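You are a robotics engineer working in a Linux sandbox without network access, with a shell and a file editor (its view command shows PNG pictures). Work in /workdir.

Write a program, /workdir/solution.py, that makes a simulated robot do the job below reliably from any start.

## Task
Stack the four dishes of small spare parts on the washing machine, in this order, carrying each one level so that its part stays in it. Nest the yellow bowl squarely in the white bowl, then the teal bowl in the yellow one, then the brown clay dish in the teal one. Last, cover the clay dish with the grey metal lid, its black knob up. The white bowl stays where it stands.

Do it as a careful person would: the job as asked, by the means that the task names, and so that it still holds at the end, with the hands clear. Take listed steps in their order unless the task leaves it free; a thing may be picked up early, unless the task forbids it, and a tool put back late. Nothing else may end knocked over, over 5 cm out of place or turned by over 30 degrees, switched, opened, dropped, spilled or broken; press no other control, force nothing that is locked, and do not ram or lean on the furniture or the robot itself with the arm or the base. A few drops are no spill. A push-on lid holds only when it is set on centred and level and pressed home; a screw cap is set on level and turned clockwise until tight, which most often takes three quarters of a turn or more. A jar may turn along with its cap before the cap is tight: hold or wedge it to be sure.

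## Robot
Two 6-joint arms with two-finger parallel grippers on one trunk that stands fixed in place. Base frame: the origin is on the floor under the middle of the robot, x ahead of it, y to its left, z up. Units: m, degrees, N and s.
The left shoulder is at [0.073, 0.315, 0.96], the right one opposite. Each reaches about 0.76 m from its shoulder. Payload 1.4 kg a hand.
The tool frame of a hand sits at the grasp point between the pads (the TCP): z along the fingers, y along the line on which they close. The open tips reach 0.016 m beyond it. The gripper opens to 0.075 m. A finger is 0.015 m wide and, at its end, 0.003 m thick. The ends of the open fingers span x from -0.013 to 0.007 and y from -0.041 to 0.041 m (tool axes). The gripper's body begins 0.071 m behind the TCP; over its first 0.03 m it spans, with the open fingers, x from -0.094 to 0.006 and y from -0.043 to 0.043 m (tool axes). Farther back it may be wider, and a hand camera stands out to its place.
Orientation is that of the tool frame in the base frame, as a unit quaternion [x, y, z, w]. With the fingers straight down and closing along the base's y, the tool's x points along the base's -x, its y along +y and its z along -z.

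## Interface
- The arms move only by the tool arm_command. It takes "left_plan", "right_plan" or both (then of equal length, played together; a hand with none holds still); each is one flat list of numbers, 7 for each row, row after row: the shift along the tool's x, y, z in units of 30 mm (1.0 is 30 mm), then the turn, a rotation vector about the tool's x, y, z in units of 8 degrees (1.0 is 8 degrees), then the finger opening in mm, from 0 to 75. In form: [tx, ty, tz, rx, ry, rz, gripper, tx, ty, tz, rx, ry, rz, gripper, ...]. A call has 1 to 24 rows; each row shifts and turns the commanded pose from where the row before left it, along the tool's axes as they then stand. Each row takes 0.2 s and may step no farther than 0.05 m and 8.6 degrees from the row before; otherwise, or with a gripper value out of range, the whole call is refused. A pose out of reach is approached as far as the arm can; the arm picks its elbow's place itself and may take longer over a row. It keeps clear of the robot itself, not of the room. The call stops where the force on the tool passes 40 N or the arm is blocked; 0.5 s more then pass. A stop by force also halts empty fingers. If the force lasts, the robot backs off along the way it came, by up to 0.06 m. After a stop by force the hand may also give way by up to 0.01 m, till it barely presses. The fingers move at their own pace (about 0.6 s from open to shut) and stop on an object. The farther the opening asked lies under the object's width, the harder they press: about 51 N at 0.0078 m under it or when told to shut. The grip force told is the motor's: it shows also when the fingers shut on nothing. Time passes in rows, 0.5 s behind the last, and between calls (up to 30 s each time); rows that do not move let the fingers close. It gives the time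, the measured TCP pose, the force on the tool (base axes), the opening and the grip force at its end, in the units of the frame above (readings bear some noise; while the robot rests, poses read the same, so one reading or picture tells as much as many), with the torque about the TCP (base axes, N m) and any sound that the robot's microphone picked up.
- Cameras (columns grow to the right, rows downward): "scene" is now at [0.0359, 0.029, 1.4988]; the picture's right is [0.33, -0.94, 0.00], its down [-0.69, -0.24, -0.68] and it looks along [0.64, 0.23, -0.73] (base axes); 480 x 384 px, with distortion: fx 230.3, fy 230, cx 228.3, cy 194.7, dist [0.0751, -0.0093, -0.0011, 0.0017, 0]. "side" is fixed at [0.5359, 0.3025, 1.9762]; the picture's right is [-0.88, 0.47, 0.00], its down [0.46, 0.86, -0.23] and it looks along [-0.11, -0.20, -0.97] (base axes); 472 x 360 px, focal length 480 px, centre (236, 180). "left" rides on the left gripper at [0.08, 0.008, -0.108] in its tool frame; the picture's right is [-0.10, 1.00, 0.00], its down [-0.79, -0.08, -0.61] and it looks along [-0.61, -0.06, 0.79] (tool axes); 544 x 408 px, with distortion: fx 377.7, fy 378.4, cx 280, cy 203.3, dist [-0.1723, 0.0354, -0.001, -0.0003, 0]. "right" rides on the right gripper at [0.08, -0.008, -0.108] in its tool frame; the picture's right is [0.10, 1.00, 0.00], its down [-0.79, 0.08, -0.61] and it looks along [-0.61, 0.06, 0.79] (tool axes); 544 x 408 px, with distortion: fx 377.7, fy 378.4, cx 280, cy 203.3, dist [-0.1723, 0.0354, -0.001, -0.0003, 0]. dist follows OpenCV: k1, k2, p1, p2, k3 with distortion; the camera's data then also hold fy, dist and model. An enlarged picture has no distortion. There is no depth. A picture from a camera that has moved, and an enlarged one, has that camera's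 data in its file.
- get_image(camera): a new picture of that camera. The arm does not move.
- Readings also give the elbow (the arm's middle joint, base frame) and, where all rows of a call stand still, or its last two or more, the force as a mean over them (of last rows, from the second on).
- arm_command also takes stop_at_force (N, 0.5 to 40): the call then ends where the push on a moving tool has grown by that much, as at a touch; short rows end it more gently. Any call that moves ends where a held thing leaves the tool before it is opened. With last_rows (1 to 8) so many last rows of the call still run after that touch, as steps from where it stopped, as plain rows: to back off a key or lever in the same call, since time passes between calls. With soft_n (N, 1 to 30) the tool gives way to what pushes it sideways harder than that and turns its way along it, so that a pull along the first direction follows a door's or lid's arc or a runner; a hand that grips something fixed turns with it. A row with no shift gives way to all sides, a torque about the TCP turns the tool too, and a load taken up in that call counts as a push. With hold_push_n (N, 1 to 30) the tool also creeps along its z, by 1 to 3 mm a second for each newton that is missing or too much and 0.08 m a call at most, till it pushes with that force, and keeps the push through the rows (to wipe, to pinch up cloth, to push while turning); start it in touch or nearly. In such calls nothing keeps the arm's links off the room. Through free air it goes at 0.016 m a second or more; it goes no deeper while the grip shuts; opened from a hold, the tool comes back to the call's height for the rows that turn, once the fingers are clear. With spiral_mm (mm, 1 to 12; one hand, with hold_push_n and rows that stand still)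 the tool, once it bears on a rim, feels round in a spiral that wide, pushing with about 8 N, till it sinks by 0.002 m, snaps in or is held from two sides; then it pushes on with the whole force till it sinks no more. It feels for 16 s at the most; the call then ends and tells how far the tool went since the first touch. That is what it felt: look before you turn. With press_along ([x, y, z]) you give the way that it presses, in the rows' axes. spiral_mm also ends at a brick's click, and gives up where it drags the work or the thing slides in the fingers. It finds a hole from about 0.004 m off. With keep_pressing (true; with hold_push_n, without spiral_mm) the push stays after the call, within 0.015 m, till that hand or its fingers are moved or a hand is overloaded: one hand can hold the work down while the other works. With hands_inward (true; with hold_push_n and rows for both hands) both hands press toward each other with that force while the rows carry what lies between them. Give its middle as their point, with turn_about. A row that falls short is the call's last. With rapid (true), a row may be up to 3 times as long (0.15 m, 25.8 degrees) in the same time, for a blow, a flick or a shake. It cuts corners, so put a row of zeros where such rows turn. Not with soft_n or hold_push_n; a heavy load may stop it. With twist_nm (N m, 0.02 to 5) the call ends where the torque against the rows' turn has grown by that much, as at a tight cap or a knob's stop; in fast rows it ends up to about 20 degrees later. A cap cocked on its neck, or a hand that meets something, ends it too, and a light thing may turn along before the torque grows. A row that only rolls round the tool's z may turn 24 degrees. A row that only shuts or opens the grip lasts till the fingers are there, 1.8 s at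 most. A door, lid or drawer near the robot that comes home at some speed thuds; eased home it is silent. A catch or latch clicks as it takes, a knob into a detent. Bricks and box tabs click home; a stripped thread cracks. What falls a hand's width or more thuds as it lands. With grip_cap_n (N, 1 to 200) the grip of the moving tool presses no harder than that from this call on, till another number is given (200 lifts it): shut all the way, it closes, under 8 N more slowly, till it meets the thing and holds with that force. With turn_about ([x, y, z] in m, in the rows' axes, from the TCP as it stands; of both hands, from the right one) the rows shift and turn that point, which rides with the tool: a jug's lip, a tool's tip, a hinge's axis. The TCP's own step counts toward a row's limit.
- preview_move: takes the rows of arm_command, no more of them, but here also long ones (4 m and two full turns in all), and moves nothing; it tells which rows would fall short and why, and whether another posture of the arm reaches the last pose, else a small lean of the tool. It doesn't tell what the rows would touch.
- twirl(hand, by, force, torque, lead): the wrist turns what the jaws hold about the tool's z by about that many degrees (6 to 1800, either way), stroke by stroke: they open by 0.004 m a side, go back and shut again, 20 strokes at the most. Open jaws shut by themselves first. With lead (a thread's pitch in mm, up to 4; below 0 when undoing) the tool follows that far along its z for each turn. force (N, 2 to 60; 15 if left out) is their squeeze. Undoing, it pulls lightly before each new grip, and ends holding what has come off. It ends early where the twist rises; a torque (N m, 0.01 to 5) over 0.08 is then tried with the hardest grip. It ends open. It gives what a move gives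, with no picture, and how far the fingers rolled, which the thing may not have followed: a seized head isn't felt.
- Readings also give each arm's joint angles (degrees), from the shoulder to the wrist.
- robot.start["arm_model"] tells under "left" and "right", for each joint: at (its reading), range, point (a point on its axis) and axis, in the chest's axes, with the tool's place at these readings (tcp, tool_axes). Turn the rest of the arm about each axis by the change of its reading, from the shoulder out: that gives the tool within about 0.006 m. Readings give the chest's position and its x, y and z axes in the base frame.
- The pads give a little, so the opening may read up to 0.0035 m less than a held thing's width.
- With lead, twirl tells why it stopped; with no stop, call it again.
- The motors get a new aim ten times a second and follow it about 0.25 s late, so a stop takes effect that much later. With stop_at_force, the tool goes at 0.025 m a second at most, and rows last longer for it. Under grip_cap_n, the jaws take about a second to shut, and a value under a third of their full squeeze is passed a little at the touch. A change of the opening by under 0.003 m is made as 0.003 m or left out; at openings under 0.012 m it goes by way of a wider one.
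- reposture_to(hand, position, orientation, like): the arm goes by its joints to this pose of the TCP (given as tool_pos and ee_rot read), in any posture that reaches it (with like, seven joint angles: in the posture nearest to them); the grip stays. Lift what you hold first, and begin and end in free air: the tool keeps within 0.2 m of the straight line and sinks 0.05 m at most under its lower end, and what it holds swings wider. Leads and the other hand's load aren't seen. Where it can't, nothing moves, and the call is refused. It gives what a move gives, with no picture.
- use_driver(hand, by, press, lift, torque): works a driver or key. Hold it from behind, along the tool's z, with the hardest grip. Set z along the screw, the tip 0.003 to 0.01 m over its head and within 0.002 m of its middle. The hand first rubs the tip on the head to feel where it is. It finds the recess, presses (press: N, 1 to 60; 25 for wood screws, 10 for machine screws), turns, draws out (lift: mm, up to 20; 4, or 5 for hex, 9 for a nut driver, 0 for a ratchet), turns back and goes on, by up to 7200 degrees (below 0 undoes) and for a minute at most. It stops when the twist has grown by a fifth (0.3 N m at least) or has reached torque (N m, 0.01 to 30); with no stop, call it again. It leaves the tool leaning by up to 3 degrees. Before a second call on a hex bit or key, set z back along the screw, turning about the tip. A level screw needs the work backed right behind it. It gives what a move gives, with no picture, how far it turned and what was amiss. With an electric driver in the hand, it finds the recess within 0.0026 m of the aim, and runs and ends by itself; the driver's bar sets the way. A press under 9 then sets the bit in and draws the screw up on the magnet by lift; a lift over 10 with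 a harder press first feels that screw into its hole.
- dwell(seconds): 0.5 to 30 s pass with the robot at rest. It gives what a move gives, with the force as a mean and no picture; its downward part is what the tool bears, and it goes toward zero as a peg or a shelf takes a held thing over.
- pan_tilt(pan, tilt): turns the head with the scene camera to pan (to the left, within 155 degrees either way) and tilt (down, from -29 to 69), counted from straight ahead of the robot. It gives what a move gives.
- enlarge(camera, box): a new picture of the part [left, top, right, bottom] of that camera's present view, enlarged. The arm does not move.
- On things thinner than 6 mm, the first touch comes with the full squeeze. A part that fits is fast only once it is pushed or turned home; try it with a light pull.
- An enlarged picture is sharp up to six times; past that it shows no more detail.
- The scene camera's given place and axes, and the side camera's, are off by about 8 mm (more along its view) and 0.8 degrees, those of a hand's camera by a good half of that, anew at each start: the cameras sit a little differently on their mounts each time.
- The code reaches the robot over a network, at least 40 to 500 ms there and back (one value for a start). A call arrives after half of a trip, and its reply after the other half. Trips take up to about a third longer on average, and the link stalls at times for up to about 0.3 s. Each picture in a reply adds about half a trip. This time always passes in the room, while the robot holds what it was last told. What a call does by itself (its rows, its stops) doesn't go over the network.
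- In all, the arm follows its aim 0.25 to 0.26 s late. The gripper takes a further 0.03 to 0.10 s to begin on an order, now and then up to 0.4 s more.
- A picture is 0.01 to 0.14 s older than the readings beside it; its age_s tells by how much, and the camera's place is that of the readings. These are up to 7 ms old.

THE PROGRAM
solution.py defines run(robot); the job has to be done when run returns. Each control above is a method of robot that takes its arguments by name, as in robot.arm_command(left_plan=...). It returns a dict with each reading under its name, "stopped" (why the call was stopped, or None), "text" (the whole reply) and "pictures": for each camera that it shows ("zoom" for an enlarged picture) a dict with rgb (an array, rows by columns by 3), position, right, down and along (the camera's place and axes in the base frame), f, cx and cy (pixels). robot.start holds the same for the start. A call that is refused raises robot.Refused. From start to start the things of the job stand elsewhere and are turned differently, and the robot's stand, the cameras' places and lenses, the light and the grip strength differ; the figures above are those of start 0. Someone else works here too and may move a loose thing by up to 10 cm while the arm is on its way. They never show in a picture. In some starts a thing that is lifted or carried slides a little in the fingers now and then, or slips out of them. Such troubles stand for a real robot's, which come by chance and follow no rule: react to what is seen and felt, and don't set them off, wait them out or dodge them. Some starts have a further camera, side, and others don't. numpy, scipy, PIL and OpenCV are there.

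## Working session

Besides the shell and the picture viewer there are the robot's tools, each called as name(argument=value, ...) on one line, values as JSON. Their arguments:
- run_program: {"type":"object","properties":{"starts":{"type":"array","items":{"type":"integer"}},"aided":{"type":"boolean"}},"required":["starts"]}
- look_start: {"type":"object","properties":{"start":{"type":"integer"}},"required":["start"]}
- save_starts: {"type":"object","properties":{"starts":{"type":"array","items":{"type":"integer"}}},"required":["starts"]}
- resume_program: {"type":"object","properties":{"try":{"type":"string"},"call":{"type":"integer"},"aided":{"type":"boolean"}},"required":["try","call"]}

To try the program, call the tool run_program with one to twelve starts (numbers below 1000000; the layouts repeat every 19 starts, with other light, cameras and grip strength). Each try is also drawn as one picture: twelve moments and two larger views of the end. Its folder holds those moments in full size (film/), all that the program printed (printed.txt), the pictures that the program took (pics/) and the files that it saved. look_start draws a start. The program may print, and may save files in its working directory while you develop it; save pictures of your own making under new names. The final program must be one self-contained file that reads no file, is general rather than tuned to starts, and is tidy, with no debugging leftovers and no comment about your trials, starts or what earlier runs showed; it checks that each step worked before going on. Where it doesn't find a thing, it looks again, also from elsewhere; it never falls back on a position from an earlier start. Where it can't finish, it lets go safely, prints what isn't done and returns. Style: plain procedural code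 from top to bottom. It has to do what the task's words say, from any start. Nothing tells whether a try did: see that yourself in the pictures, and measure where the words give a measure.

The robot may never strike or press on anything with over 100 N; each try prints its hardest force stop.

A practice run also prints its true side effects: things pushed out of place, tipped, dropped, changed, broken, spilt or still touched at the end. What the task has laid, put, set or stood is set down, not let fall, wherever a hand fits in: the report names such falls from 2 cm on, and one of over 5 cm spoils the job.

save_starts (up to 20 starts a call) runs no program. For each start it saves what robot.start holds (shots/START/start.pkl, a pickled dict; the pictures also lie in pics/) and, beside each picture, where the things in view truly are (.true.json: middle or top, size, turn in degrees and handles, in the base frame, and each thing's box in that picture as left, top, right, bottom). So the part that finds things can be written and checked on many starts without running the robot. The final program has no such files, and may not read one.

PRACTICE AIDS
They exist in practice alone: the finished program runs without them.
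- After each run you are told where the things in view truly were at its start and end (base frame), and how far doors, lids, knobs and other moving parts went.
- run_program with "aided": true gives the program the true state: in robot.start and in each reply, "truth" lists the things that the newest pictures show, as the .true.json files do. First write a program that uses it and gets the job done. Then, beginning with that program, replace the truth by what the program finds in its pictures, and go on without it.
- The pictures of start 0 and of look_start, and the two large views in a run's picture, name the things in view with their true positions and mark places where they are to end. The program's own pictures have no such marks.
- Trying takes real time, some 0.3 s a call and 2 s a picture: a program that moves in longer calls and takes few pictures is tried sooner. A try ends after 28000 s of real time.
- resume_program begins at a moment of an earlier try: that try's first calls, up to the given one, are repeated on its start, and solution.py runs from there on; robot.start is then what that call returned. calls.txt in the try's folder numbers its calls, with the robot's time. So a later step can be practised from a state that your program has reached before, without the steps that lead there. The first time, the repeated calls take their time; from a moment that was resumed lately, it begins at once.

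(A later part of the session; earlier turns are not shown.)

run_program(starts=[38,39,40,41,42,43,44,45,46,47,48,49], aided=true)

```text
start 38: the program ran to its end; ended at 329 s after 272 calls; force stops 0; side effects: none; picture: runs/024_start38/film.png
truly, at the start (base frame, m): plastic bowl middle [0.45, 0.314, 0.883], turned 90.0 degrees; breakfast bowl top [0.51, 0.114, 0.855], turned 90.0 degrees; plastic bowl middle [0.63, -0.076, 0.883], turned 90.0 degrees; mill bowl top [0.45, 0.314, 0.855], turned 90.0 degrees; clay bowl middle [0.63, 0.294, 0.878], turned 90.0 degrees; fruit bowl top [0.63, -0.076, 0.855], turned 90.0 degrees; pot lid middle [0.45, -0.096, 0.873], turned 90.0 degrees; tumble dryer power button middle [0.334, 0.62, 0.76], slid to -0.0 (shut 0.0, open 0.002); tumble dryer start button middle [0.334, 0.515, 0.76], slid to -0.0 (shut 0.0, open 0.002); clothes peg middle [0.416, 0.624, 0.855], turned 53.0 degrees; arm of a yellow peg middle [0.426, 0.619, 0.855], turned to -0.0 degrees (shut 0.0, open 22.0); clothes peg middle [0.433, 0.52, 0.855], turned 121.0 degrees; arm of a red peg middle [0.441, 0.527, 0.855], turned to -0.0 degrees (shut 0.0, open 22.0); clothes peg middle [0.456, 0.58, 0.855], turned 113.0 degrees; clothes peg middle [0.431, 0.685, 0.855], turned -164.0 degrees; arm of a blue peg middle [0.465, 0.586, 0.855], turned to -0.0 degrees (shut 0.0, open 22.0)
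truly, at the end (base frame, m): plastic bowl middle [0.509, 0.116, 0.896], turned 81.0 degrees; breakfast bowl top [0.509, 0.117, 0.855], turned 86.0 degrees; plastic bowl middle [0.509, 0.116, 0.923], turned 81.0 degrees; mill bowl top [0.509, 0.116, 0.868], turned 81.0 degrees; clay bowl middle [0.51, 0.117, 0.96], turned 74.0 degrees; fruit bowl top [0.509, 0.116, 0.895], turned 81.0 degrees; pot lid middle [0.503, 0.119, 1.011], turned 75.0 degrees; clothes peg middle [0.433, 0.52, 0.855], turned 121.0 degrees; arm of a red peg middle [0.441, 0.527, 0.855], turned to -0.0 degrees (shut 0.0, open 22.0); clothes peg middle [0.456, 0.58, 0.855], turned 113.0 degrees; arm of a blue peg middle [0.465, 0.586, 0.855], turned to -0.0 degrees (shut 0.0, open 22.0); arm of a yellow peg middle [0.426, 0.619, 0.855], turned to -0.0 degrees (shut 0.0, open 22.0); clothes peg middle [0.416, 0.624, 0.855], turned 53.0 degrees; arm of a green peg middle [0.521, 0.571, 0.855], turned to -0.0 degrees (shut 0.0, open 22.0); clothes peg middle [0.529, 0.532, 0.855], turned 4.0 degrees; arm of a yellow peg middle [0.532, 0.521, 0.855], turned to -0.0 degrees (shut 0.0, open 22.0)
truly, parts that move: tumble dryer power button slides from 0 (shut) to 2 (open) mm: -0 at the start, -0 to -0 on the way, -0 at the end; tumble dryer start button slides from 0 (shut) to 2 (open) mm: -0 at the start, -0 to -0 on the way, -0 at the end; arm of a yellow peg turns from 0 (shut) to 22 (open) degrees: -0 at the start, -0 to -0 on the way, -0 at the end; arm of a red peg turns from 0 (shut) to 22 (open) degrees: -0 at the start, -0 to -0 on the way, -0 at the end; arm of a blue peg turns from 0 (shut) to 22 (open) degrees: -0 at the start, -0 to -0 on the way, -0 at the end; washing machine start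 button slides from 0 (shut) to 2 (open) mm: -0 at the start, -0 to -0 on the way, -0 at the end; arm of a green peg turns from 0 (shut) to 22 (open) degrees: -0 at the start, -0 to -0 on the way, -0 at the end; arm of a yellow peg turns from 0 (shut) to 22 (open) degrees: -0 at the start, -0 to -0 on the way, -0 at the end
The lid: it is no longer where it was seen.
  !! t 313.1 stopped stopped in row 2 (left hand): the held thing left the tool; the commanded pose is now the measured 
The lid: the left arm didn't get there: stopped in row 2 (left hand): the held thing left the tool; the commanded pose i
Done: the dishes are stacked and covered.

start 39: the program ran to its end; ended at 378 s after 292 calls; force stops 0; side effects: reel tipped; picture: runs/024_start39/film.png
truly, at the start (base frame, m): plastic bowl middle [0.471, 0.25, 0.883], turned 90.0 degrees; breakfast bowl top [0.531, 0.05, 0.855], turned 90.0 degrees; plastic bowl middle [0.651, -0.14, 0.883], turned 90.0 degrees; mill bowl top [0.471, 0.25, 0.855], turned 90.0 degrees; clay bowl middle [0.651, 0.23, 0.878], turned 90.0 degrees; fruit bowl top [0.651, -0.14, 0.855], turned 90.0 degrees; pot lid middle [0.471, -0.16, 0.873], turned 90.0 degrees; washing machine start button middle [0.404, -0.225, 0.76], slid to -0.0 (shut 0.0, open 0.002); coat button middle [0.471, 0.25, 0.857], turned 90.0 degrees; tumble dryer start button middle [0.384, 0.415, 0.76], slid to -0.0 (shut 0.0, open 0.002); clothes peg middle [0.483, 0.42, 0.855], turned 121.0 degrees; washing machine power button middle [0.404, -0.12, 0.76], slid to -0.0 (shut 0.0, open 0.002); arm of a red peg middle [0.491, 0.427, 0.855], turned to -0.0 degrees (shut 0.0, open 22.0); washing machine soap drawer middle [0.487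, 0.216, 0.77], slid to 0.0 (shut 0.0, open 0.2); clothes peg middle [0.506, 0.48, 0.855], turned 113.0 degrees; arm of a yellow peg middle [0.476, 0.519, 0.855], turned to -0.0 degrees (shut 0.0, open 22.0)
truly, at the end (base frame, m): plastic bowl middle [0.532, 0.049, 0.906], turned 73.0 degrees; breakfast bowl top [0.532, 0.05, 0.855], turned 89.0 degrees; plastic bowl middle [0.531, 0.052, 0.939], turned 99.0 degrees; mill bowl top [0.533, 0.047, 0.878], turned 73.0 degrees; clay bowl middle [0.534, 0.051, 0.974], turned 67.0 degrees; fruit bowl top [0.53, 0.052, 0.911], turned 99.0 degrees; pot lid middle [0.536, 0.054, 1.025], turned 113.0 degrees; clothes peg middle [0.466, 0.524, 0.855], turned 53.0 degrees; arm of a yellow peg middle [0.476, 0.519, 0.855], turned to -0.0 degrees (shut 0.0, open 22.0); clothes peg middle [0.481, 0.585, 0.855], turned -164.0 degrees; arm of a pink peg middle [0.476, 0.595, 0.855], turned to -0.0 degrees (shut 0.0, open 22.0); clothes peg middle [0.506, 0.48, 0.855], turned 113.0 degrees; arm of a pink peg middle [0.465, 0.632, 0.855], turned to -0.0 degrees (shut 0.0, open 22.0); arm of a blue peg middle [0.515, 0.486, 0.855], turned to -0.0 degrees (shut 0.0, open 22.0); clothes peg middle [0.483, 0.42, 0.855], turned 121.0 degrees; clothes peg middle [0.465, 0.643, 0.855], turned -10.0 degrees
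truly, parts that move: washing machine start button slides from 0 (shut) to 2 (open) mm: -0 at the start, -0 to -0 on the way, -0 at the end; tumble dryer start button slides from 0 (shut) to 2 (open) mm: -0 at the start, -0 to -0 on the way, -0 at the end; washing machine power button slides from 0 (shut) to 2 (open) mm: -0 at the start, -0 to -0 on the way, -0 at the end; arm of a red peg turns from 0 (shut) to 22 (open) degrees: -0 at the start, -0 to -0 on the way, -0 at the end; washing machine soap drawer slides from 0 (shut) to 200 (open) mm: 0 at the start, 0 to 0 on the way, 0 at the end; arm of a yellow peg turns from 0 (shut) to 22 (open) degrees: -0 at the start, -0 to -0 on the way, -0 at the end; arm of a pink peg turns from 0 (shut) to 22 (open) degrees: -0 at the start, -0 to -0 on the way, -0 at the end; arm of a pink peg turns from 0 (shut) to 22 (open) degrees: -0 at the start, -0 to -0 on the way, -0 at the end
  !! t 199.5 stopped stopped in row 7 (left hand): the held thing left the tool; the commanded pose is now the measured 
The clay dish: the left arm didn't get there: stopped in row 7 (left hand): the held thing left the tool; the commanded 
Done: the dishes are stacked and covered.

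start 40: the program ran to its end; ended at 336 s after 263 calls; force stops 0; side effects: none; picture: runs/024_start40/film.png
truly, at the start (base frame, m): plastic bowl middle [0.527, 0.3, 0.883], turned 90.0 degrees; breakfast bowl top [0.587, 0.1, 0.855], turned 90.0 degrees; plastic bowl middle [0.707, -0.09, 0.883], turned 90.0 degrees; mill bowl top [0.527, 0.3, 0.855], turned 90.0 degrees; clay bowl middle [0.707, 0.28, 0.878], turned 90.0 degrees; fruit bowl top [0.707, -0.09, 0.855], turned 90.0 degrees; pot lid middle [0.502, -0.136, 0.873], turned -148.0 degrees; tumble dryer power button middle [0.384, 0.57, 0.76], slid to -0.0 (shut 0.0, open 0.002); washing machine start button middle [0.404, -0.175, 0.76], slid to -0.0 (shut 0.0, open 0.002); clothes peg middle [0.466, 0.574, 0.855], turned 53.0 degrees; arm of a yellow peg middle [0.476, 0.569, 0.855], turned to -0.0 degrees (shut 0.0, open 22.0); tumble dryer start button middle [0.384, 0.465, 0.76], slid to -0.0 (shut 0.0, open 0.002); tumble dryer program dial middle [0.376, 0.725, 0.776], turned to -0.0 degrees (shut 0.0, open 315.0); clothes peg middle [0.481, 0.635, 0.855], turned -164.0 degrees; arm of a pink peg middle [0.476, 0.645, 0.855], turned to -0.0 degrees (shut 0.0, open 22.0); arm of a pink peg middle [0.465, 0.682, 0.855], turned to -0.0 degrees (shut 0.0, open 22.0)
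truly, at the end (base frame, m): plastic bowl middle [0.589, 0.106, 0.898], turned 78.0 degrees; breakfast bowl top [0.589, 0.106, 0.855], turned 87.0 degrees; plastic bowl middle [0.589, 0.106, 0.925], turned 114.0 degrees; mill bowl top [0.589, 0.106, 0.87], turned 78.0 degrees; clay bowl middle [0.59, 0.105, 0.962], turned 76.0 degrees; fruit bowl top [0.589, 0.106, 0.897], turned 114.0 degrees; pot lid middle [0.591, 0.105, 1.013], turned -126.0 degrees; clothes peg middle [0.466, 0.574, 0.855], turned 53.0 degrees; arm of a yellow peg middle [0.476, 0.569, 0.855], turned to -0.0 degrees (shut 0.0, open 22.0); clothes peg middle [0.483, 0.47, 0.855], turned 121.0 degrees; arm of a red peg middle [0.491, 0.477, 0.855], turned to -0.0 degrees (shut 0.0, open 22.0); clothes peg middle [0.506, 0.53, 0.855], turned 113.0 degrees; arm of a blue peg middle [0.515, 0.536, 0.855], turned to -0.0 degrees (shut 0.0, open 22.0); clothes peg middle [0.481, 0.635, 0.855], turned -164.0 degrees; arm of a pink peg middle [0.476, 0.645, 0.855], turned to -0.0 degrees (shut 0.0, open 22.0); arm of a pink peg middle [0.465, 0.682, 0.855], turned to -0.0 degrees (shut 0.0, open 22.0)
truly, parts that move: tumble dryer power button slides from 0 (shut) to 2 (open) mm: -0 at the start, -0 to -0 on the way, -0 at the end; washing machine start button slides from 0 (shut) to 2 (open) mm: -0 at the start, -0 to -0 on the way, -0 at the end; arm of a yellow peg turns from 0 (shut) to 22 (open) degrees: -0 at the start, -0 to -0 on the way, -0 at the end; tumble dryer start button slides from 0 (shut) to 2 (open) mm: -0 at the start, -0 to -0 on the way, -0 at the end; tumble dryer program dial turns from 0 (shut) to 315 (open) degrees: -0 at the start, -0 to -0 on the way, -0 at the end;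 arm of a pink peg turns from 0 (shut) to 22 (open) degrees: -0 at the start, -0 to -0 on the way, -0 at the end; arm of a pink peg turns from 0 (shut) to 22 (open) degrees: -0 at the start, -0 to -0 on the way, -0 at the end; arm of a red peg turns from 0 (shut) to 22 (open) degrees: -0 at the start, -0 to -0 on the way, -0 at the end
Done: the dishes are stacked and covered.

start 41: the program ran to its end; ended at 307 s after 252 calls; force stops 0; side effects: none; picture: runs/024_start41/film.png
truly, at the start (base frame, m): plastic bowl middle [0.5, 0.257, 0.883], turned 90.0 degrees; breakfast bowl top [0.56, 0.057, 0.855], turned 90.0 degrees; plastic bowl middle [0.68, -0.133, 0.883], turned 90.0 degrees; mill bowl top [0.5, 0.257, 0.855], turned 90.0 degrees; clay bowl middle [0.68, 0.237, 0.878], turned 90.0 degrees; fruit bowl top [0.68, -0.133, 0.855], turned 90.0 degrees; pot lid middle [0.49, -0.138, 0.873], turned -12.0 degrees; washing machine start button middle [0.404, -0.175, 0.76], slid to -0.0 (shut 0.0, open 0.002); coat button middle [0.5, 0.257, 0.857], turned 90.0 degrees; washing machine soap drawer middle [0.487, 0.266, 0.77], slid to 0.0 (shut 0.0, open 0.2); tumble dryer start button middle [0.384, 0.465, 0.76], slid to -0.0 (shut 0.0, open 0.002); clothes peg middle [0.483, 0.47, 0.855], turned 121.0 degrees; washing machine program dial middle [0.396, 0.085, 0.776], turned to -0.0 degrees (shut 0.0, open 315.0); arm of a red peg middle [0.491, 0.477, 0.855], turned to -0.0 degrees (shut 0.0, open 22.0); clothes peg middle [0.506, 0.53, 0.855], turned 113.0 degrees; arm of a blue peg middle [0.515, 0.536, 0.855], turned to -0.0 degrees (shut 0.0, open 22.0)
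truly, at the end (base frame, m): plastic bowl middle [0.563, 0.057, 0.906], turned 74.0 degrees; breakfast bowl top [0.563, 0.058, 0.855], turned 90.0 degrees; plastic bowl middle [0.564, 0.059, 0.94], turned 93.0 degrees; mill bowl top [0.563, 0.057, 0.878], turned 74.0 degrees; clay bowl middle [0.565, 0.059, 0.977], turned 68.0 degrees; fruit bowl top [0.565, 0.058, 0.912], turned 93.0 degrees; pot lid middle [0.562, 0.058, 1.028], turned 8.0 degrees; clothes peg middle [0.466, 0.574, 0.855], turned 53.0 degrees; arm of a yellow peg middle [0.476, 0.569, 0.855], turned to -0.0 degrees (shut 0.0, open 22.0); clothes peg middle [0.483, 0.47, 0.855], turned 121.0 degrees; arm of a red peg middle [0.491, 0.477, 0.855], turned to -0.0 degrees (shut 0.0, open 22.0); clothes peg middle [0.506, 0.53, 0.855], turned 113.0 degrees; arm of a blue peg middle [0.515, 0.536, 0.855], turned to -0.0 degrees (shut 0.0, open 22.0); clothes peg middle [0.481, 0.635, 0.855], turned -164.0 degrees; arm of a pink peg middle [0.476, 0.645, 0.855], turned to -0.0 degrees (shut 0.0, open 22.0); arm of a pink peg middle [0.465, 0.682, 0.855], turned to -0.0 degrees (shut 0.0, open 22.0)
truly, parts that move: washing machine start button slides from 0 (shut) to 2 (open) mm: -0 at the start, -0 to -0 on the way, -0 at the end; washing machine soap drawer slides from 0 (shut) to 200 (open) mm: 0 at the start, 0 to 0 on the way, 0 at the end; tumble dryer start button slides from 0 (shut) to 2 (open) mm: -0 at the start, -0 to -0 on the way, -0 at the end; washing machine program dial turns from 0 (shut) to 315 (open) degrees: -0 at the start, -0 to -0 on the way, -0 at the end; arm of a red peg turns from 0 (shut) to 22 (open) degrees: -0 at the start, -0 to -0 on the way, -0 at the end; arm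 of a blue peg turns from 0 (shut) to 22 (open) degrees: -0 at the start, -0 to -0 on the way, -0 at the end; arm of a yellow peg turns from 0 (shut) to 22 (open) degrees: -0 at the start, -0 to -0 on the way, -0 at the end; arm of a pink peg turns from 0 (shut) to 22 (open) degrees: -0 at the start, -0 to -0 on the way, -0 at the end
Done: the dishes are stacked and covered.

start 42: the program ran to its end; ended at 322 s after 254 calls; force stops 0; side effects: none; picture: runs/024_start42/film.png
truly, at the start (base frame, m): plastic bowl middle [0.5, 0.258, 0.883], turned 90.0 degrees; breakfast bowl top [0.56, 0.058, 0.855], turned 90.0 degrees; plastic bowl middle [0.68, -0.132, 0.883], turned 90.0 degrees; mill bowl top [0.5, 0.258, 0.855], turned 90.0 degrees; clay bowl middle [0.68, 0.238, 0.878], turned 90.0 degrees; fruit bowl top [0.68, -0.132, 0.855], turned 90.0 degrees; pot lid middle [0.49, -0.148, 0.873], turned -172.0 degrees; washing machine start button middle [0.404, -0.175, 0.76], slid to -0.0 (shut 0.0, open 0.002); coat button middle [0.5, 0.258, 0.857], turned 90.0 degrees; washing machine soap drawer middle [0.487, 0.266, 0.77], slid to 0.0 (shut 0.0, open 0.2); tumble dryer start button middle [0.384, 0.465, 0.76], slid to -0.0 (shut 0.0, open 0.002); clothes peg middle [0.483, 0.47, 0.855], turned 121.0 degrees; washing machine program dial middle [0.396, 0.085, 0.776], turned to -0.0 degrees (shut 0.0, open 315.0); arm of a red peg middle [0.491, 0.477, 0.855], turned to -0.0 degrees (shut 0.0, open 22.0); clothes peg middle [0.506, 0.53, 0.855], turned 113.0 degrees; arm of a blue peg middle [0.515, 0.536, 0.855], turned to -0.0 degrees (shut 0.0, open 22.0)
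truly, at the end (base frame, m): plastic bowl middle [0.56, 0.058, 0.904], turned 77.0 degrees; breakfast bowl top [0.56, 0.058, 0.855], turned 90.0 degrees; plastic bowl middle [0.56, 0.057, 0.938], turned 94.0 degrees; mill bowl top [0.56, 0.059, 0.876], turned 77.0 degrees; clay bowl middle [0.562, 0.057, 0.975], turned 72.0 degrees; fruit bowl top [0.56, 0.057, 0.91], turned 94.0 degrees; pot lid middle [0.561, 0.058, 1.026], turned -150.0 degrees; clothes peg middle [0.466, 0.574, 0.855], turned 53.0 degrees; arm of a yellow peg middle [0.476, 0.569, 0.855], turned to -0.0 degrees (shut 0.0, open 22.0); clothes peg middle [0.483, 0.47, 0.855], turned 121.0 degrees; arm of a red peg middle [0.491, 0.477, 0.855], turned to -0.0 degrees (shut 0.0, open 22.0); clothes peg middle [0.506, 0.53, 0.855], turned 113.0 degrees; arm of a blue peg middle [0.515, 0.536, 0.855], turned to -0.0 degrees (shut 0.0, open 22.0); clothes peg middle [0.481, 0.635, 0.855], turned -164.0 degrees; arm of a pink peg middle [0.476, 0.645, 0.855], turned to -0.0 degrees (shut 0.0, open 22.0); arm of a pink peg middle [0.465, 0.682, 0.855], turned to -0.0 degrees (shut 0.0, open 22.0)
truly, parts that move: washing machine start button slides from 0 (shut) to 2 (open) mm: -0 at the start, -0 to -0 on the way, -0 at the end; washing machine soap drawer slides from 0 (shut) to 200 (open) mm: 0 at the start, 0 to 0 on the way, 0 at the end; tumble dryer start button slides from 0 (shut) to 2 (open) mm: -0 at the start, -0 to -0 on the way, -0 at the end; washing machine program dial turns from 0 (shut) to 315 (open) degrees: -0 at the start, -0 to -0 on the way, -0 at the end; arm of a red peg turns from 0 (shut) to 22 (open) degrees: -0 at the start, -0 to -0 on the way, -0 at the end; arm of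 a blue peg turns from 0 (shut) to 22 (open) degrees: -0 at the start, -0 to -0 on the way, -0 at the end; arm of a yellow peg turns from 0 (shut) to 22 (open) degrees: -0 at the start, -0 to -0 on the way, -0 at the end; arm of a pink peg turns from 0 (shut) to 22 (open) degrees: -0 at the start, -0 to -0 on the way, -0 at the end
Done: the dishes are stacked and covered.

start 43: the program ran to its end; ended at 348 s after 260 calls; force stops 0; side effects: none; picture: runs/024_start43/film.png
truly, at the start (base frame, m): plastic bowl middle [0.45, 0.254, 0.883], turned 90.0 degrees; breakfast bowl top [0.51, 0.054, 0.855], turned 90.0 degrees; plastic bowl middle [0.63, -0.136, 0.883], turned 90.0 degrees; mill bowl top [0.45, 0.254, 0.855], turned 90.0 degrees; clay bowl middle [0.63, 0.234, 0.878], turned 90.0 degrees; fruit bowl top [0.63, -0.136, 0.855], turned 90.0 degrees; pot lid middle [0.439, -0.121, 0.873], turned -91.0 degrees; coat button middle [0.45, 0.254, 0.857], turned 90.0 degrees; washing machine soap drawer middle [0.437, 0.266, 0.77], slid to 0.0 (shut 0.0, open 0.2); washing machine start button middle [0.354, -0.175, 0.76], slid to -0.0 (shut 0.0, open 0.002); tumble dryer start button middle [0.334, 0.465, 0.76], slid to -0.0 (shut 0.0, open 0.002); clothes peg middle [0.433, 0.47, 0.855], turned 121.0 degrees; arm of a red peg middle [0.441, 0.477, 0.855], turned to -0.0 degrees (shut 0.0, open 22.0); washing machine program dial middle [0.346, 0.085, 0.776], turned to -0.0 degrees (shut 0.0, open 315.0); clothes peg middle [0.456, 0.53, 0.855], turned 113.0 degrees; arm of a yellow peg middle [0.532, 0.471, 0.855], turned to -0.0 degrees (shut 0.0, open 22.0)
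truly, at the end (base frame, m): plastic bowl middle [0.513, 0.053, 0.906], turned 71.0 degrees; breakfast bowl top [0.513, 0.053, 0.855], turned 90.0 degrees; plastic bowl middle [0.513, 0.054, 0.933], turned 107.0 degrees; mill bowl top [0.514, 0.052, 0.878], turned 71.0 degrees; clay bowl middle [0.51, 0.057, 0.967], turned 77.0 degrees; fruit bowl top [0.513, 0.053, 0.905], turned 107.0 degrees; pot lid middle [0.513, 0.053, 1.018], turned -88.0 degrees; clothes peg middle [0.416, 0.574, 0.855], turned 53.0 degrees; arm of a yellow peg middle [0.426, 0.569, 0.855], turned to -0.0 degrees (shut 0.0, open 22.0); clothes peg middle [0.433, 0.47, 0.855], turned 121.0 degrees; clothes peg middle [0.456, 0.53, 0.855], turned 113.0 degrees; arm of a red peg middle [0.441, 0.477, 0.855], turned to -0.0 degrees (shut 0.0, open 22.0); arm of a blue peg middle [0.465, 0.536, 0.855], turned to -0.0 degrees (shut 0.0, open 22.0); clothes peg middle [0.431, 0.635, 0.855], turned -164.0 degrees; arm of a pink peg middle [0.426, 0.645, 0.855], turned to -0.0 degrees (shut 0.0, open 22.0); clothes peg middle [0.5, 0.595, 0.855], turned 41.0 degrees
truly, parts that move: washing machine soap drawer slides from 0 (shut) to 200 (open) mm: 0 at the start, 0 to 0 on the way, 0 at the end; washing machine start button slides from 0 (shut) to 2 (open) mm: -0 at the start, -0 to -0 on the way, -0 at the end; tumble dryer start button slides from 0 (shut) to 2 (open) mm: -0 at the start, -0 to -0 on the way, -0 at the end; arm of a red peg turns from 0 (shut) to 22 (open) degrees: -0 at the start, -0 to -0 on the way, -0 at the end; washing machine program dial turns from 0 (shut) to 315 (open) degrees: -0 at the start, -0 to -0 on the way, -0 at the end; arm of a yellow peg turns from 0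 (shut) to 22 (open) degrees: -0 at the start, -0 to -0 on the way, -0 at the end; arm of a blue peg turns from 0 (shut) to 22 (open) degrees: -0 at the start, -0 to -0 on the way, -0 at the end; arm of a green peg turns from 0 (shut) to 22 (open) degrees: -0 at the start, -0 to -0 on the way, -0 at the end
The lid: it is no longer where it was seen.
Done: the dishes are stacked and covered.

start 44: the program ran to its end; ended at 329 s after 259 calls; force stops 0; side effects: none; picture: runs/024_start44/film.png
truly, at the start (base frame, m): plastic bowl middle [0.45, 0.265, 0.883], turned 90.0 degrees; breakfast bowl top [0.51, 0.065, 0.855], turned 90.0 degrees; plastic bowl middle [0.63, -0.125, 0.883], turned 90.0 degrees; mill bowl top [0.45, 0.265, 0.855], turned 90.0 degrees; clay bowl middle [0.63, 0.245, 0.878], turned 90.0 degrees; fruit bowl top [0.63, -0.125, 0.855], turned 90.0 degrees; pot lid middle [0.453, -0.127, 0.873], turned 91.0 degrees; coat button middle [0.45, 0.265, 0.857], turned 90.0 degrees; washing machine soap drawer middle [0.437, 0.266, 0.77], slid to 0.0 (shut 0.0, open 0.2); washing machine start button middle [0.354, -0.175, 0.76], slid to -0.0 (shut 0.0, open 0.002); tumble dryer start button middle [0.334, 0.465, 0.76], slid to -0.0 (shut 0.0, open 0.002); clothes peg middle [0.433, 0.47, 0.855], turned 121.0 degrees; arm of a red peg middle [0.441, 0.477, 0.855], turned to -0.0 degrees (shut 0.0, open 22.0); washing machine program dial middle [0.346, 0.085, 0.776], turned to -0.0 degrees (shut 0.0, open 315.0); clothes peg middle [0.456, 0.53, 0.855], turned 113.0 degrees; arm of a blue peg middle [0.465, 0.536, 0.855], turned to -0.0 degrees (shut 0.0, open 22.0)
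truly, at the end (base frame, m): plastic bowl middle [0.514, 0.066, 0.903], turned 77.0 degrees; breakfast bowl top [0.514, 0.066, 0.855], turned 89.0 degrees; plastic bowl middle [0.514, 0.066, 0.937], turned 94.0 degrees; mill bowl top [0.514, 0.066, 0.875], turned 77.0 degrees; clay bowl middle [0.516, 0.066, 0.974], turned 75.0 degrees; fruit bowl top [0.514, 0.065, 0.909], turned 94.0 degrees; pot lid middle [0.515, 0.066, 1.025], turned 113.0 degrees; clothes peg middle [0.416, 0.574, 0.855], turned 53.0 degrees; arm of a yellow peg middle [0.426, 0.569, 0.855], turned to -0.0 degrees (shut 0.0, open 22.0); clothes peg middle [0.433, 0.47, 0.855], turned 121.0 degrees; arm of a red peg middle [0.441, 0.477, 0.855], turned to -0.0 degrees (shut 0.0, open 22.0); clothes peg middle [0.456, 0.53, 0.855], turned 113.0 degrees; arm of a blue peg middle [0.465, 0.536, 0.855], turned to -0.0 degrees (shut 0.0, open 22.0); clothes peg middle [0.431, 0.635, 0.855], turned -164.0 degrees; arm of a pink peg middle [0.426, 0.645, 0.855], turned to -0.0 degrees (shut 0.0, open 22.0); arm of a green peg middle [0.521, 0.521, 0.855], turned to -0.0 degrees (shut 0.0, open 22.0)
truly, parts that move: washing machine soap drawer slides from 0 (shut) to 200 (open) mm: 0 at the start, 0 to 0 on the way, 0 at the end; washing machine start button slides from 0 (shut) to 2 (open) mm: -0 at the start, -0 to -0 on the way, -0 at the end; tumble dryer start button slides from 0 (shut) to 2 (open) mm: -0 at the start, -0 to -0 on the way, -0 at the end; arm of a red peg turns from 0 (shut) to 22 (open) degrees: -0 at the start, -0 to -0 on the way, -0 at the end; washing machine program dial turns from 0 (shut) to 315 (open) degrees: -0 at the start, -0 to -0 on the way, -0 at the end;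 arm of a blue peg turns from 0 (shut) to 22 (open) degrees: -0 at the start, -0 to -0 on the way, -0 at the end; arm of a yellow peg turns from 0 (shut) to 22 (open) degrees: -0 at the start, -0 to -0 on the way, -0 at the end; arm of a green peg turns from 0 (shut) to 22 (open) degrees: -0 at the start, -0 to -0 on the way, -0 at the end
Done: the dishes are stacked and covered.

start 45: the program ran to its end; ended at 456 s after 271 calls; force stops 0; side effects: none; picture: runs/024_start45/film.png
truly, at the start (base frame, m): plastic bowl middle [0.506, 0.3, 0.883], turned 90.0 degrees; breakfast bowl top [0.566, 0.1, 0.855], turned 90.0 degrees; plastic bowl middle [0.686, -0.09, 0.883], turned 90.0 degrees; mill bowl top [0.506, 0.3, 0.855], turned 90.0 degrees; clay bowl middle [0.686, 0.28, 0.878], turned 90.0 degrees; fruit bowl top [0.686, -0.09, 0.855], turned 90.0 degrees; pot lid middle [0.48, -0.137, 0.873], turned -121.0 degrees; tumble dryer power button middle [0.334, 0.57, 0.76], slid to -0.0 (shut 0.0, open 0.002); clothes peg middle [0.416, 0.574, 0.855], turned 53.0 degrees; arm of a yellow peg middle [0.426, 0.569, 0.855], turned to -0.0 degrees (shut 0.0, open 22.0); clothes peg middle [0.431, 0.635, 0.855], turned -164.0 degrees; arm of a pink peg middle [0.426, 0.645, 0.855], turned to -0.0 degrees (shut 0.0, open 22.0); tumble dryer start button middle [0.334, 0.465, 0.76], slid to -0.0 (shut 0.0, open 0.002); arm of a pink peg middle [0.415, 0.682, 0.855], turned to -0.0 degrees (shut 0.0, open 22.0); washing machine start button middle [0.354, -0.175, 0.76], slid to -0.0 (shut 0.0, open 0.002); clothes peg middle [0.456, 0.53, 0.855], turned 113.0 degrees
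truly, at the end (base frame, m): plastic bowl middle [0.566, 0.103, 0.898], turned 81.0 degrees; breakfast bowl top [0.567, 0.103, 0.855], turned 90.0 degrees; plastic bowl middle [0.566, 0.103, 0.925], turned 117.0 degrees; mill bowl top [0.566, 0.103, 0.87], turned 81.0 degrees; clay bowl middle [0.569, 0.104, 0.96], turned 76.0 degrees; fruit bowl top [0.566, 0.103, 0.897], turned 117.0 degrees; pot lid middle [0.563, 0.103, 1.01], turned -101.0 degrees; clothes peg middle [0.416, 0.574, 0.855], turned 53.0 degrees; arm of a yellow peg middle [0.426, 0.569, 0.855], turned to -0.0 degrees (shut 0.0, open 22.0); clothes peg middle [0.433, 0.47, 0.855], turned 121.0 degrees; arm of a red peg middle [0.441, 0.477, 0.855], turned to -0.0 degrees (shut 0.0, open 22.0); clothes peg middle [0.456, 0.53, 0.855], turned 113.0 degrees; arm of a blue peg middle [0.465, 0.536, 0.855], turned to -0.0 degrees (shut 0.0, open 22.0); clothes peg middle [0.431, 0.635, 0.855], turned -164.0 degrees; arm of a pink peg middle [0.426, 0.645, 0.855], turned to -0.0 degrees (shut 0.0, open 22.0); arm of a green peg middle [0.521, 0.521, 0.855], turned to -0.0 degrees (shut 0.0, open 22.0)
truly, parts that move: tumble dryer power button slides from 0 (shut) to 2 (open) mm: -0 at the start, -0 to -0 on the way, -0 at the end; arm of a yellow peg turns from 0 (shut) to 22 (open) degrees: -0 at the start, -0 to -0 on the way, -0 at the end; arm of a pink peg turns from 0 (shut) to 22 (open) degrees: -0 at the start, -0 to -0 on the way, -0 at the end; tumble dryer start button slides from 0 (shut) to 2 (open) mm: -0 at the start, -0 to -0 on the way, -0 at the end; arm of a pink peg turns from 0 (shut) to 22 (open) degrees: -0 at the start, -0 to -0 on the way, -0 at the end; washing machine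 start button slides from 0 (shut) to 2 (open) mm: -0 at the start, -0 to -0 on the way, -0 at the end; arm of a red peg turns from 0 (shut) to 22 (open) degrees: -0 at the start, -0 to -0 on the way, -0 at the end; arm of a blue peg turns from 0 (shut) to 22 (open) degrees: -0 at the start, -0 to -0 on the way, -0 at the end
The lid: it is no longer where it was seen.
Done: the dishes are stacked and covered.

start 46: the program ran to its end; ended at 470 s after 290 calls; force stops 0; side effects: none; picture: runs/024_start46/film.png
truly, at the start (base frame, m): plastic bowl middle [0.499, 0.25, 0.883], turned 90.0 degrees; breakfast bowl top [0.559, 0.05, 0.855], turned 90.0 degrees; plastic bowl middle [0.679, -0.14, 0.883], turned 90.0 degrees; mill bowl top [0.499, 0.25, 0.855], turned 90.0 degrees; clay bowl middle [0.679, 0.23, 0.878], turned 90.0 degrees; fruit bowl top [0.679, -0.14, 0.855], turned 90.0 degrees; pot lid middle [0.449, -0.167, 0.873], turned -51.0 degrees; washing machine start button middle [0.354, -0.225, 0.76], slid to -0.0 (shut 0.0, open 0.002); tumble dryer start button middle [0.334, 0.415, 0.76], slid to -0.0 (shut 0.0, open 0.002); clothes peg middle [0.433, 0.42, 0.855], turned 121.0 degrees; arm of a red peg middle [0.441, 0.427, 0.855], turned to -0.0 degrees (shut 0.0, open 22.0); washing machine soap drawer middle [0.437, 0.216, 0.77], slid to 0.0 (shut 0.0, open 0.2); coat button middle [0.499, 0.25, 0.857], turned 90.0 degrees; washing machine power button middle [0.354, -0.12, 0.76], slid to -0.0 (shut 0.0, open 0.002); clothes peg middle [0.456, 0.48, 0.855], turned 113.0 degrees; arm of a blue peg middle [0.465, 0.486, 0.855], turned to -0.0 degrees (shut 0.0, open 22.0)
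truly, at the end (base frame, m): plastic bowl middle [0.561, 0.051, 0.904], turned 77.0 degrees; breakfast bowl top [0.559, 0.05, 0.855], turned 89.0 degrees; plastic bowl middle [0.557, 0.049, 0.937], turned 102.0 degrees; mill bowl top [0.563, 0.052, 0.876], turned 77.0 degrees; clay bowl middle [0.557, 0.05, 0.974], turned 72.0 degrees; fruit bowl top [0.558, 0.049, 0.909], turned 102.0 degrees; pot lid middle [0.558, 0.05, 1.025], turned -48.0 degrees; clothes peg middle [0.416, 0.524, 0.855], turned 53.0 degrees; arm of a yellow peg middle [0.426, 0.519, 0.855], turned to -0.0 degrees (shut 0.0, open 22.0); clothes peg middle [0.456, 0.48, 0.855], turned 113.0 degrees; arm of a blue peg middle [0.465, 0.486, 0.855], turned to -0.0 degrees (shut 0.0, open 22.0); clothes peg middle [0.431, 0.585, 0.855], turned -164.0 degrees; arm of a pink peg middle [0.426, 0.595, 0.855], turned to -0.0 degrees (shut 0.0, open 22.0); arm of a red peg middle [0.441, 0.427, 0.855], turned to -0.0 degrees (shut 0.0, open 22.0); clothes peg middle [0.433, 0.42, 0.855], turned 121.0 degrees; clothes peg middle [0.5, 0.545, 0.855], turned 41.0 degrees
truly, parts that move: washing machine start button slides from 0 (shut) to 2 (open) mm: -0 at the start, -0 to -0 on the way, -0 at the end; tumble dryer start button slides from 0 (shut) to 2 (open) mm: -0 at the start, -0 to -0 on the way, -0 at the end; arm of a red peg turns from 0 (shut) to 22 (open) degrees: -0 at the start, -0 to -0 on the way, -0 at the end; washing machine soap drawer slides from 0 (shut) to 200 (open) mm: 0 at the start, 0 to 0 on the way, 0 at the end; washing machine power button slides from 0 (shut) to 2 (open) mm: -0 at the start, -0 to -0 on the way, -0 at the end; arm of a blue peg turns from 0 (shut) to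 22 (open) degrees: -0 at the start, -0 to -0 on the way, -0 at the end; arm of a yellow peg turns from 0 (shut) to 22 (open) degrees: -0 at the start, -0 to -0 on the way, -0 at the end; arm of a pink peg turns from 0 (shut) to 22 (open) degrees: -0 at the start, -0 to -0 on the way, -0 at the end
The lid: it is no longer where it was seen.
Done: the dishes are stacked and covered.
!! jump lid t 341.9 343.8 [ 0.449 -0.167  0.873] [ 0.534 -0.156  0.873] tool 0.15 -> 0.15

start 47: the program ran to its end; ended at 390 s after 272 calls; force stops 0; side effects: none; picture: runs/024_start47/film.png
truly, at the start (base frame, m): plastic bowl middle [0.556, 0.3, 0.883], turned 90.0 degrees; breakfast bowl top [0.616, 0.1, 0.855], turned 90.0 degrees; plastic bowl middle [0.736, -0.09, 0.883], turned 90.0 degrees; mill bowl top [0.556, 0.3, 0.855], turned 90.0 degrees; clay bowl middle [0.736, 0.28, 0.878], turned 90.0 degrees; fruit bowl top [0.736, -0.09, 0.855], turned 90.0 degrees; pot lid middle [0.486, -0.113, 0.873], turned 176.0 degrees; tumble dryer power button middle [0.384, 0.57, 0.76], slid to -0.0 (shut 0.0, open 0.002); washing machine start button middle [0.404, -0.175, 0.76], slid to -0.0 (shut 0.0, open 0.002); clothes peg middle [0.466, 0.574, 0.855], turned 53.0 degrees; arm of a yellow peg middle [0.476, 0.569, 0.855], turned to -0.0 degrees (shut 0.0, open 22.0); clothes peg middle [0.481, 0.635, 0.855], turned -164.0 degrees; arm of a pink peg middle [0.476, 0.645, 0.855], turned to -0.0 degrees (shut 0.0, open 22.0); tumble dryer program dial middle [0.376, 0.725, 0.776], turned to -0.0 degrees (shut 0.0, open 315.0); arm of a pink peg middle [0.465, 0.682, 0.855], turned to -0.0 degrees (shut 0.0, open 22.0); clothes peg middle [0.465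, 0.693, 0.855], turned -10.0 degrees
truly, at the end (base frame, m): plastic bowl middle [0.616, 0.1, 0.896], turned 87.0 degrees; breakfast bowl top [0.615, 0.099, 0.855], turned 88.0 degrees; plastic bowl middle [0.616, 0.1, 0.923], turned 87.0 degrees; mill bowl top [0.616, 0.1, 0.868], turned 87.0 degrees; clay bowl middle [0.619, 0.101, 0.956], turned 77.0 degrees; fruit bowl top [0.615, 0.099, 0.895], turned 87.0 degrees; pot lid middle [0.616, 0.097, 1.007], turned -160.0 degrees; clothes peg middle [0.466, 0.574, 0.855], turned 53.0 degrees; arm of a yellow peg middle [0.476, 0.569, 0.855], turned to -0.0 degrees (shut 0.0, open 22.0); clothes peg middle [0.483, 0.47, 0.855], turned 121.0 degrees; arm of a red peg middle [0.491, 0.477, 0.855], turned to -0.0 degrees (shut 0.0, open 22.0); clothes peg middle [0.506, 0.53, 0.855], turned 113.0 degrees; arm of a blue peg middle [0.515, 0.536, 0.855], turned to -0.0 degrees (shut 0.0, open 22.0); clothes peg middle [0.481, 0.635, 0.855], turned -164.0 degrees; arm of a pink peg middle [0.476, 0.645, 0.855], turned to -0.0 degrees (shut 0.0, open 22.0); arm of a pink peg middle [0.465, 0.682, 0.855], turned to -0.0 degrees (shut 0.0, open 22.0)
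truly, parts that move: tumble dryer power button slides from 0 (shut) to 2 (open) mm: -0 at the start, -0 to -0 on the way, -0 at the end; washing machine start button slides from 0 (shut) to 2 (open) mm: -0 at the start, -0 to -0 on the way, -0 at the end; arm of a yellow peg turns from 0 (shut) to 22 (open) degrees: -0 at the start, -0 to -0 on the way, -0 at the end; arm of a pink peg turns from 0 (shut) to 22 (open) degrees: -0 at the start, -0 to -0 on the way, -0 at the end; tumble dryer program dial turns from 0 (shut) to 315 (open) degrees: -0 at the start, -0 to -0 on the way, -0 at the end; arm of a pink peg turns from 0 (shut) to 22 (open) degrees: -0 at the start, -0 to -0 on the way, -0 at the end; washing machine power button slides from 0 (shut) to 2 (open) mm: -0 at the start, -0 to -0 on the way, -0 at the end; arm of a red peg turns from 0 (shut) to 22 (open) degrees: -0 at the start, -0 to -0 on the way, -0 at the end
Done: the dishes are stacked and covered.

start 48: the program ran to its end; ended at 339 s after 255 calls; force stops 0; side effects: none; picture: runs/024_start48/film.png
truly, at the start (base frame, m): plastic bowl middle [0.5, 0.168, 0.883], turned 90.0 degrees; breakfast bowl top [0.56, -0.032, 0.855], turned 90.0 degrees; plastic bowl middle [0.68, -0.222, 0.883], turned 90.0 degrees; mill bowl top [0.5, 0.168, 0.855], turned 90.0 degrees; clay bowl middle [0.68, 0.148, 0.878], turned 90.0 degrees; fruit bowl top [0.68, -0.222, 0.855], turned 90.0 degrees; pot lid middle [0.491, -0.237, 0.873], turned -161.0 degrees; clothes peg middle [0.483, 0.37, 0.855], turned 121.0 degrees; arm of a red peg middle [0.491, 0.377, 0.855], turned to -0.0 degrees (shut 0.0, open 22.0); washing machine start button middle [0.404, -0.275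, 0.76], slid to -0.0 (shut 0.0, open 0.002); tumble dryer start button middle [0.384, 0.365, 0.76], slid to -0.0 (shut 0.0, open 0.002); coat button middle [0.5, 0.168, 0.857], turned 90.0 degrees; clothes peg middle [0.506, 0.43, 0.855], turned 113.0 degrees; washing machine power button middle [0.404, -0.17, 0.76], slid to -0.0 (shut 0.0, open 0.002); arm of a blue peg middle [0.515, 0.436, 0.855], turned to -0.0 degrees (shut 0.0, open 22.0); arm of a yellow peg middle [0.476, 0.469, 0.855], turned to -0.0 degrees (shut 0.0, open 22.0)
truly, at the end (base frame, m): plastic bowl middle [0.565, -0.032, 0.896], turned 90.0 degrees; breakfast bowl top [0.564, -0.032, 0.855], turned 90.0 degrees; plastic bowl middle [0.565, -0.032, 0.923], turned 90.0 degrees; mill bowl top [0.565, -0.032, 0.868], turned 90.0 degrees; clay bowl middle [0.567, -0.033, 0.96], turned 70.0 degrees; fruit bowl top [0.565, -0.032, 0.895], turned 90.0 degrees; pot lid middle [0.566, -0.031, 1.011], turned -141.0 degrees; arm of a pink peg middle [0.476, 0.545, 0.855], turned to -0.0 degrees (shut 0.0, open 22.0); clothes peg middle [0.466, 0.474, 0.855], turned 53.0 degrees; clothes peg middle [0.481, 0.535, 0.855], turned -164.0 degrees; arm of a pink peg middle [0.465, 0.582, 0.855], turned to -0.0 degrees (shut 0.0, open 22.0); arm of a yellow peg middle [0.476, 0.469, 0.855], turned to -0.0 degrees (shut 0.0, open 22.0); clothes peg middle [0.465, 0.593, 0.855], turned -10.0 degrees; clothes peg middle [0.506, 0.43, 0.855], turned 113.0 degrees; arm of a blue peg middle [0.515, 0.436, 0.855], turned to -0.0 degrees (shut 0.0, open 22.0); arm of a green peg middle [0.538, 0.553, 0.855], turned to -0.0 degrees (shut 0.0, open 22.0)
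truly, parts that move: arm of a red peg turns from 0 (shut) to 22 (open) degrees: -0 at the start, -0 to -0 on the way, -0 at the end; washing machine start button slides from 0 (shut) to 2 (open) mm: -0 at the start, -0 to -0 on the way, -0 at the end; tumble dryer start button slides from 0 (shut) to 2 (open) mm: -0 at the start, -0 to -0 on the way, -0 at the end; washing machine power button slides from 0 (shut) to 2 (open) mm: -0 at the start, -0 to -0 on the way, -0 at the end; arm of a blue peg turns from 0 (shut) to 22 (open) degrees: -0 at the start, -0 to -0 on the way, -0 at the end; arm of a yellow peg turns from 0 (shut) to 22 (open) degrees: -0 at the start, -0 to -0 on the way, -0 at the end; arm of a pink peg turns from 0 (shut) to 22 (open) degrees: -0 at the start, -0 to -0 on the way, -0 at the end; arm of a pink peg turns from 0 (shut) to 22 (open) degrees: -0 at the start, -0 to -0 on the way, -0 at the end
Done: the dishes are stacked and covered.

start 49: the program ran to its end; ended at 199 s after 156 calls; force stops 0; side effects: none; picture: runs/024_start49/film.png
truly, at the start (base frame, m): plastic bowl middle [0.55, 0.26, 0.883], turned 90.0 degrees; breakfast bowl top [0.61, 0.06, 0.855], turned 90.0 degrees; plastic bowl middle [0.73, -0.13, 0.883], turned 90.0 degrees; mill bowl top [0.55, 0.26, 0.855], turned 90.0 degrees; clay bowl middle [0.73, 0.24, 0.878], turned 90.0 degrees; fruit bowl top [0.73, -0.13, 0.855], turned 90.0 degrees; pot lid middle [0.55, -0.15, 0.873], turned 90.0 degrees; coat button middle [0.55, 0.26, 0.857], turned 90.0 degrees; washing machine soap drawer middle [0.537, 0.266, 0.77], slid to 0.0 (shut 0.0, open 0.2); washing machine start button middle [0.454, -0.175, 0.76], slid to -0.0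 (shut 0.0, open 0.002); tumble dryer start button middle [0.434, 0.465, 0.76], slid to -0.0 (shut 0.0, open 0.002); clothes peg middle [0.533, 0.47, 0.855], turned 121.0 degrees; arm of a red peg middle [0.541, 0.477, 0.855], turned to -0.0 degrees (shut 0.0, open 22.0); washing machine program dial middle [0.446, 0.085, 0.776], turned to -0.0 degrees (shut 0.0, open 315.0); washing machine power button middle [0.454, -0.07, 0.76], slid to -0.0 (shut 0.0, open 0.002); clothes peg middle [0.556, 0.53, 0.855], turned 113.0 degrees
truly, at the end (base frame, m): plastic bowl middle [0.611, 0.065, 0.896], turned 87.0 degrees; breakfast bowl top [0.61, 0.066, 0.855], turned 89.0 degrees; plastic bowl middle [0.613, 0.065, 0.93], turned 101.0 degrees; mill bowl top [0.611, 0.065, 0.868], turned 87.0 degrees; clay bowl middle [0.73, 0.24, 0.878], turned 90.0 degrees; fruit bowl top [0.614, 0.065, 0.902], turned 101.0 degrees; pot lid middle [0.55, -0.15, 0.873], turned 90.0 degrees; clothes peg middle [0.516, 0.574, 0.855], turned 53.0 degrees; arm of a yellow peg middle [0.526, 0.569, 0.855], turned to -0.0 degrees (shut 0.0, open 22.0); clothes peg middle [0.533, 0.47, 0.855], turned 121.0 degrees; arm of a red peg middle [0.541, 0.477, 0.855], turned to -0.0 degrees (shut 0.0, open 22.0); clothes peg middle [0.556, 0.53, 0.855], turned 113.0 degrees; arm of a blue peg middle [0.565, 0.536, 0.855], turned to -0.0 degrees (shut 0.0, open 22.0); clothes peg middle [0.531, 0.635, 0.855], turned -164.0 degrees; arm of a pink peg middle [0.526, 0.645, 0.855], turned to -0.0 degrees (shut 0.0, open 22.0); arm of a pink peg middle [0.515, 0.682, 0.855], turned to -0.0 degrees (shut 0.0, open 22.0)
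truly, parts that move: washing machine soap drawer slides from 0 (shut) to 200 (open) mm: 0 at the start, 0 to 0 on the way, 0 at the end; washing machine start button slides from 0 (shut) to 2 (open) mm: -0 at the start, -0 to -0 on the way, -0 at the end; tumble dryer start button slides from 0 (shut) to 2 (open) mm: -0 at the start, -0 to -0 on the way, -0 at the end; arm of a red peg turns from 0 (shut) to 22 (open) degrees: -0 at the start, -0 to -0 on the way, -0 at the end; washing machine program dial turns from 0 (shut) to 315 (open) degrees: -0 at the start, -0 to -0 on the way, -0 at the end; washing machine power button slides from 0 (shut) to 2 (open) mm: -0 at the start, -0 to -0 on the way, -0 at the end; arm of a yellow peg turns from 0 (shut) to 22 (open) degrees: -0 at the start, -0 to -0 on the way, -0 at the end; arm of a blue peg turns from 0 (shut) to 22 (open) degrees: -0 at the start, -0 to -0 on the way, -0 at the end
The clay dish: it is no longer where it was seen.
Traceback (most recent call last):
  File "solution.py", line 1001, in run
    plain_run(Counting(robot))
    ~~~~~~~~~^
```

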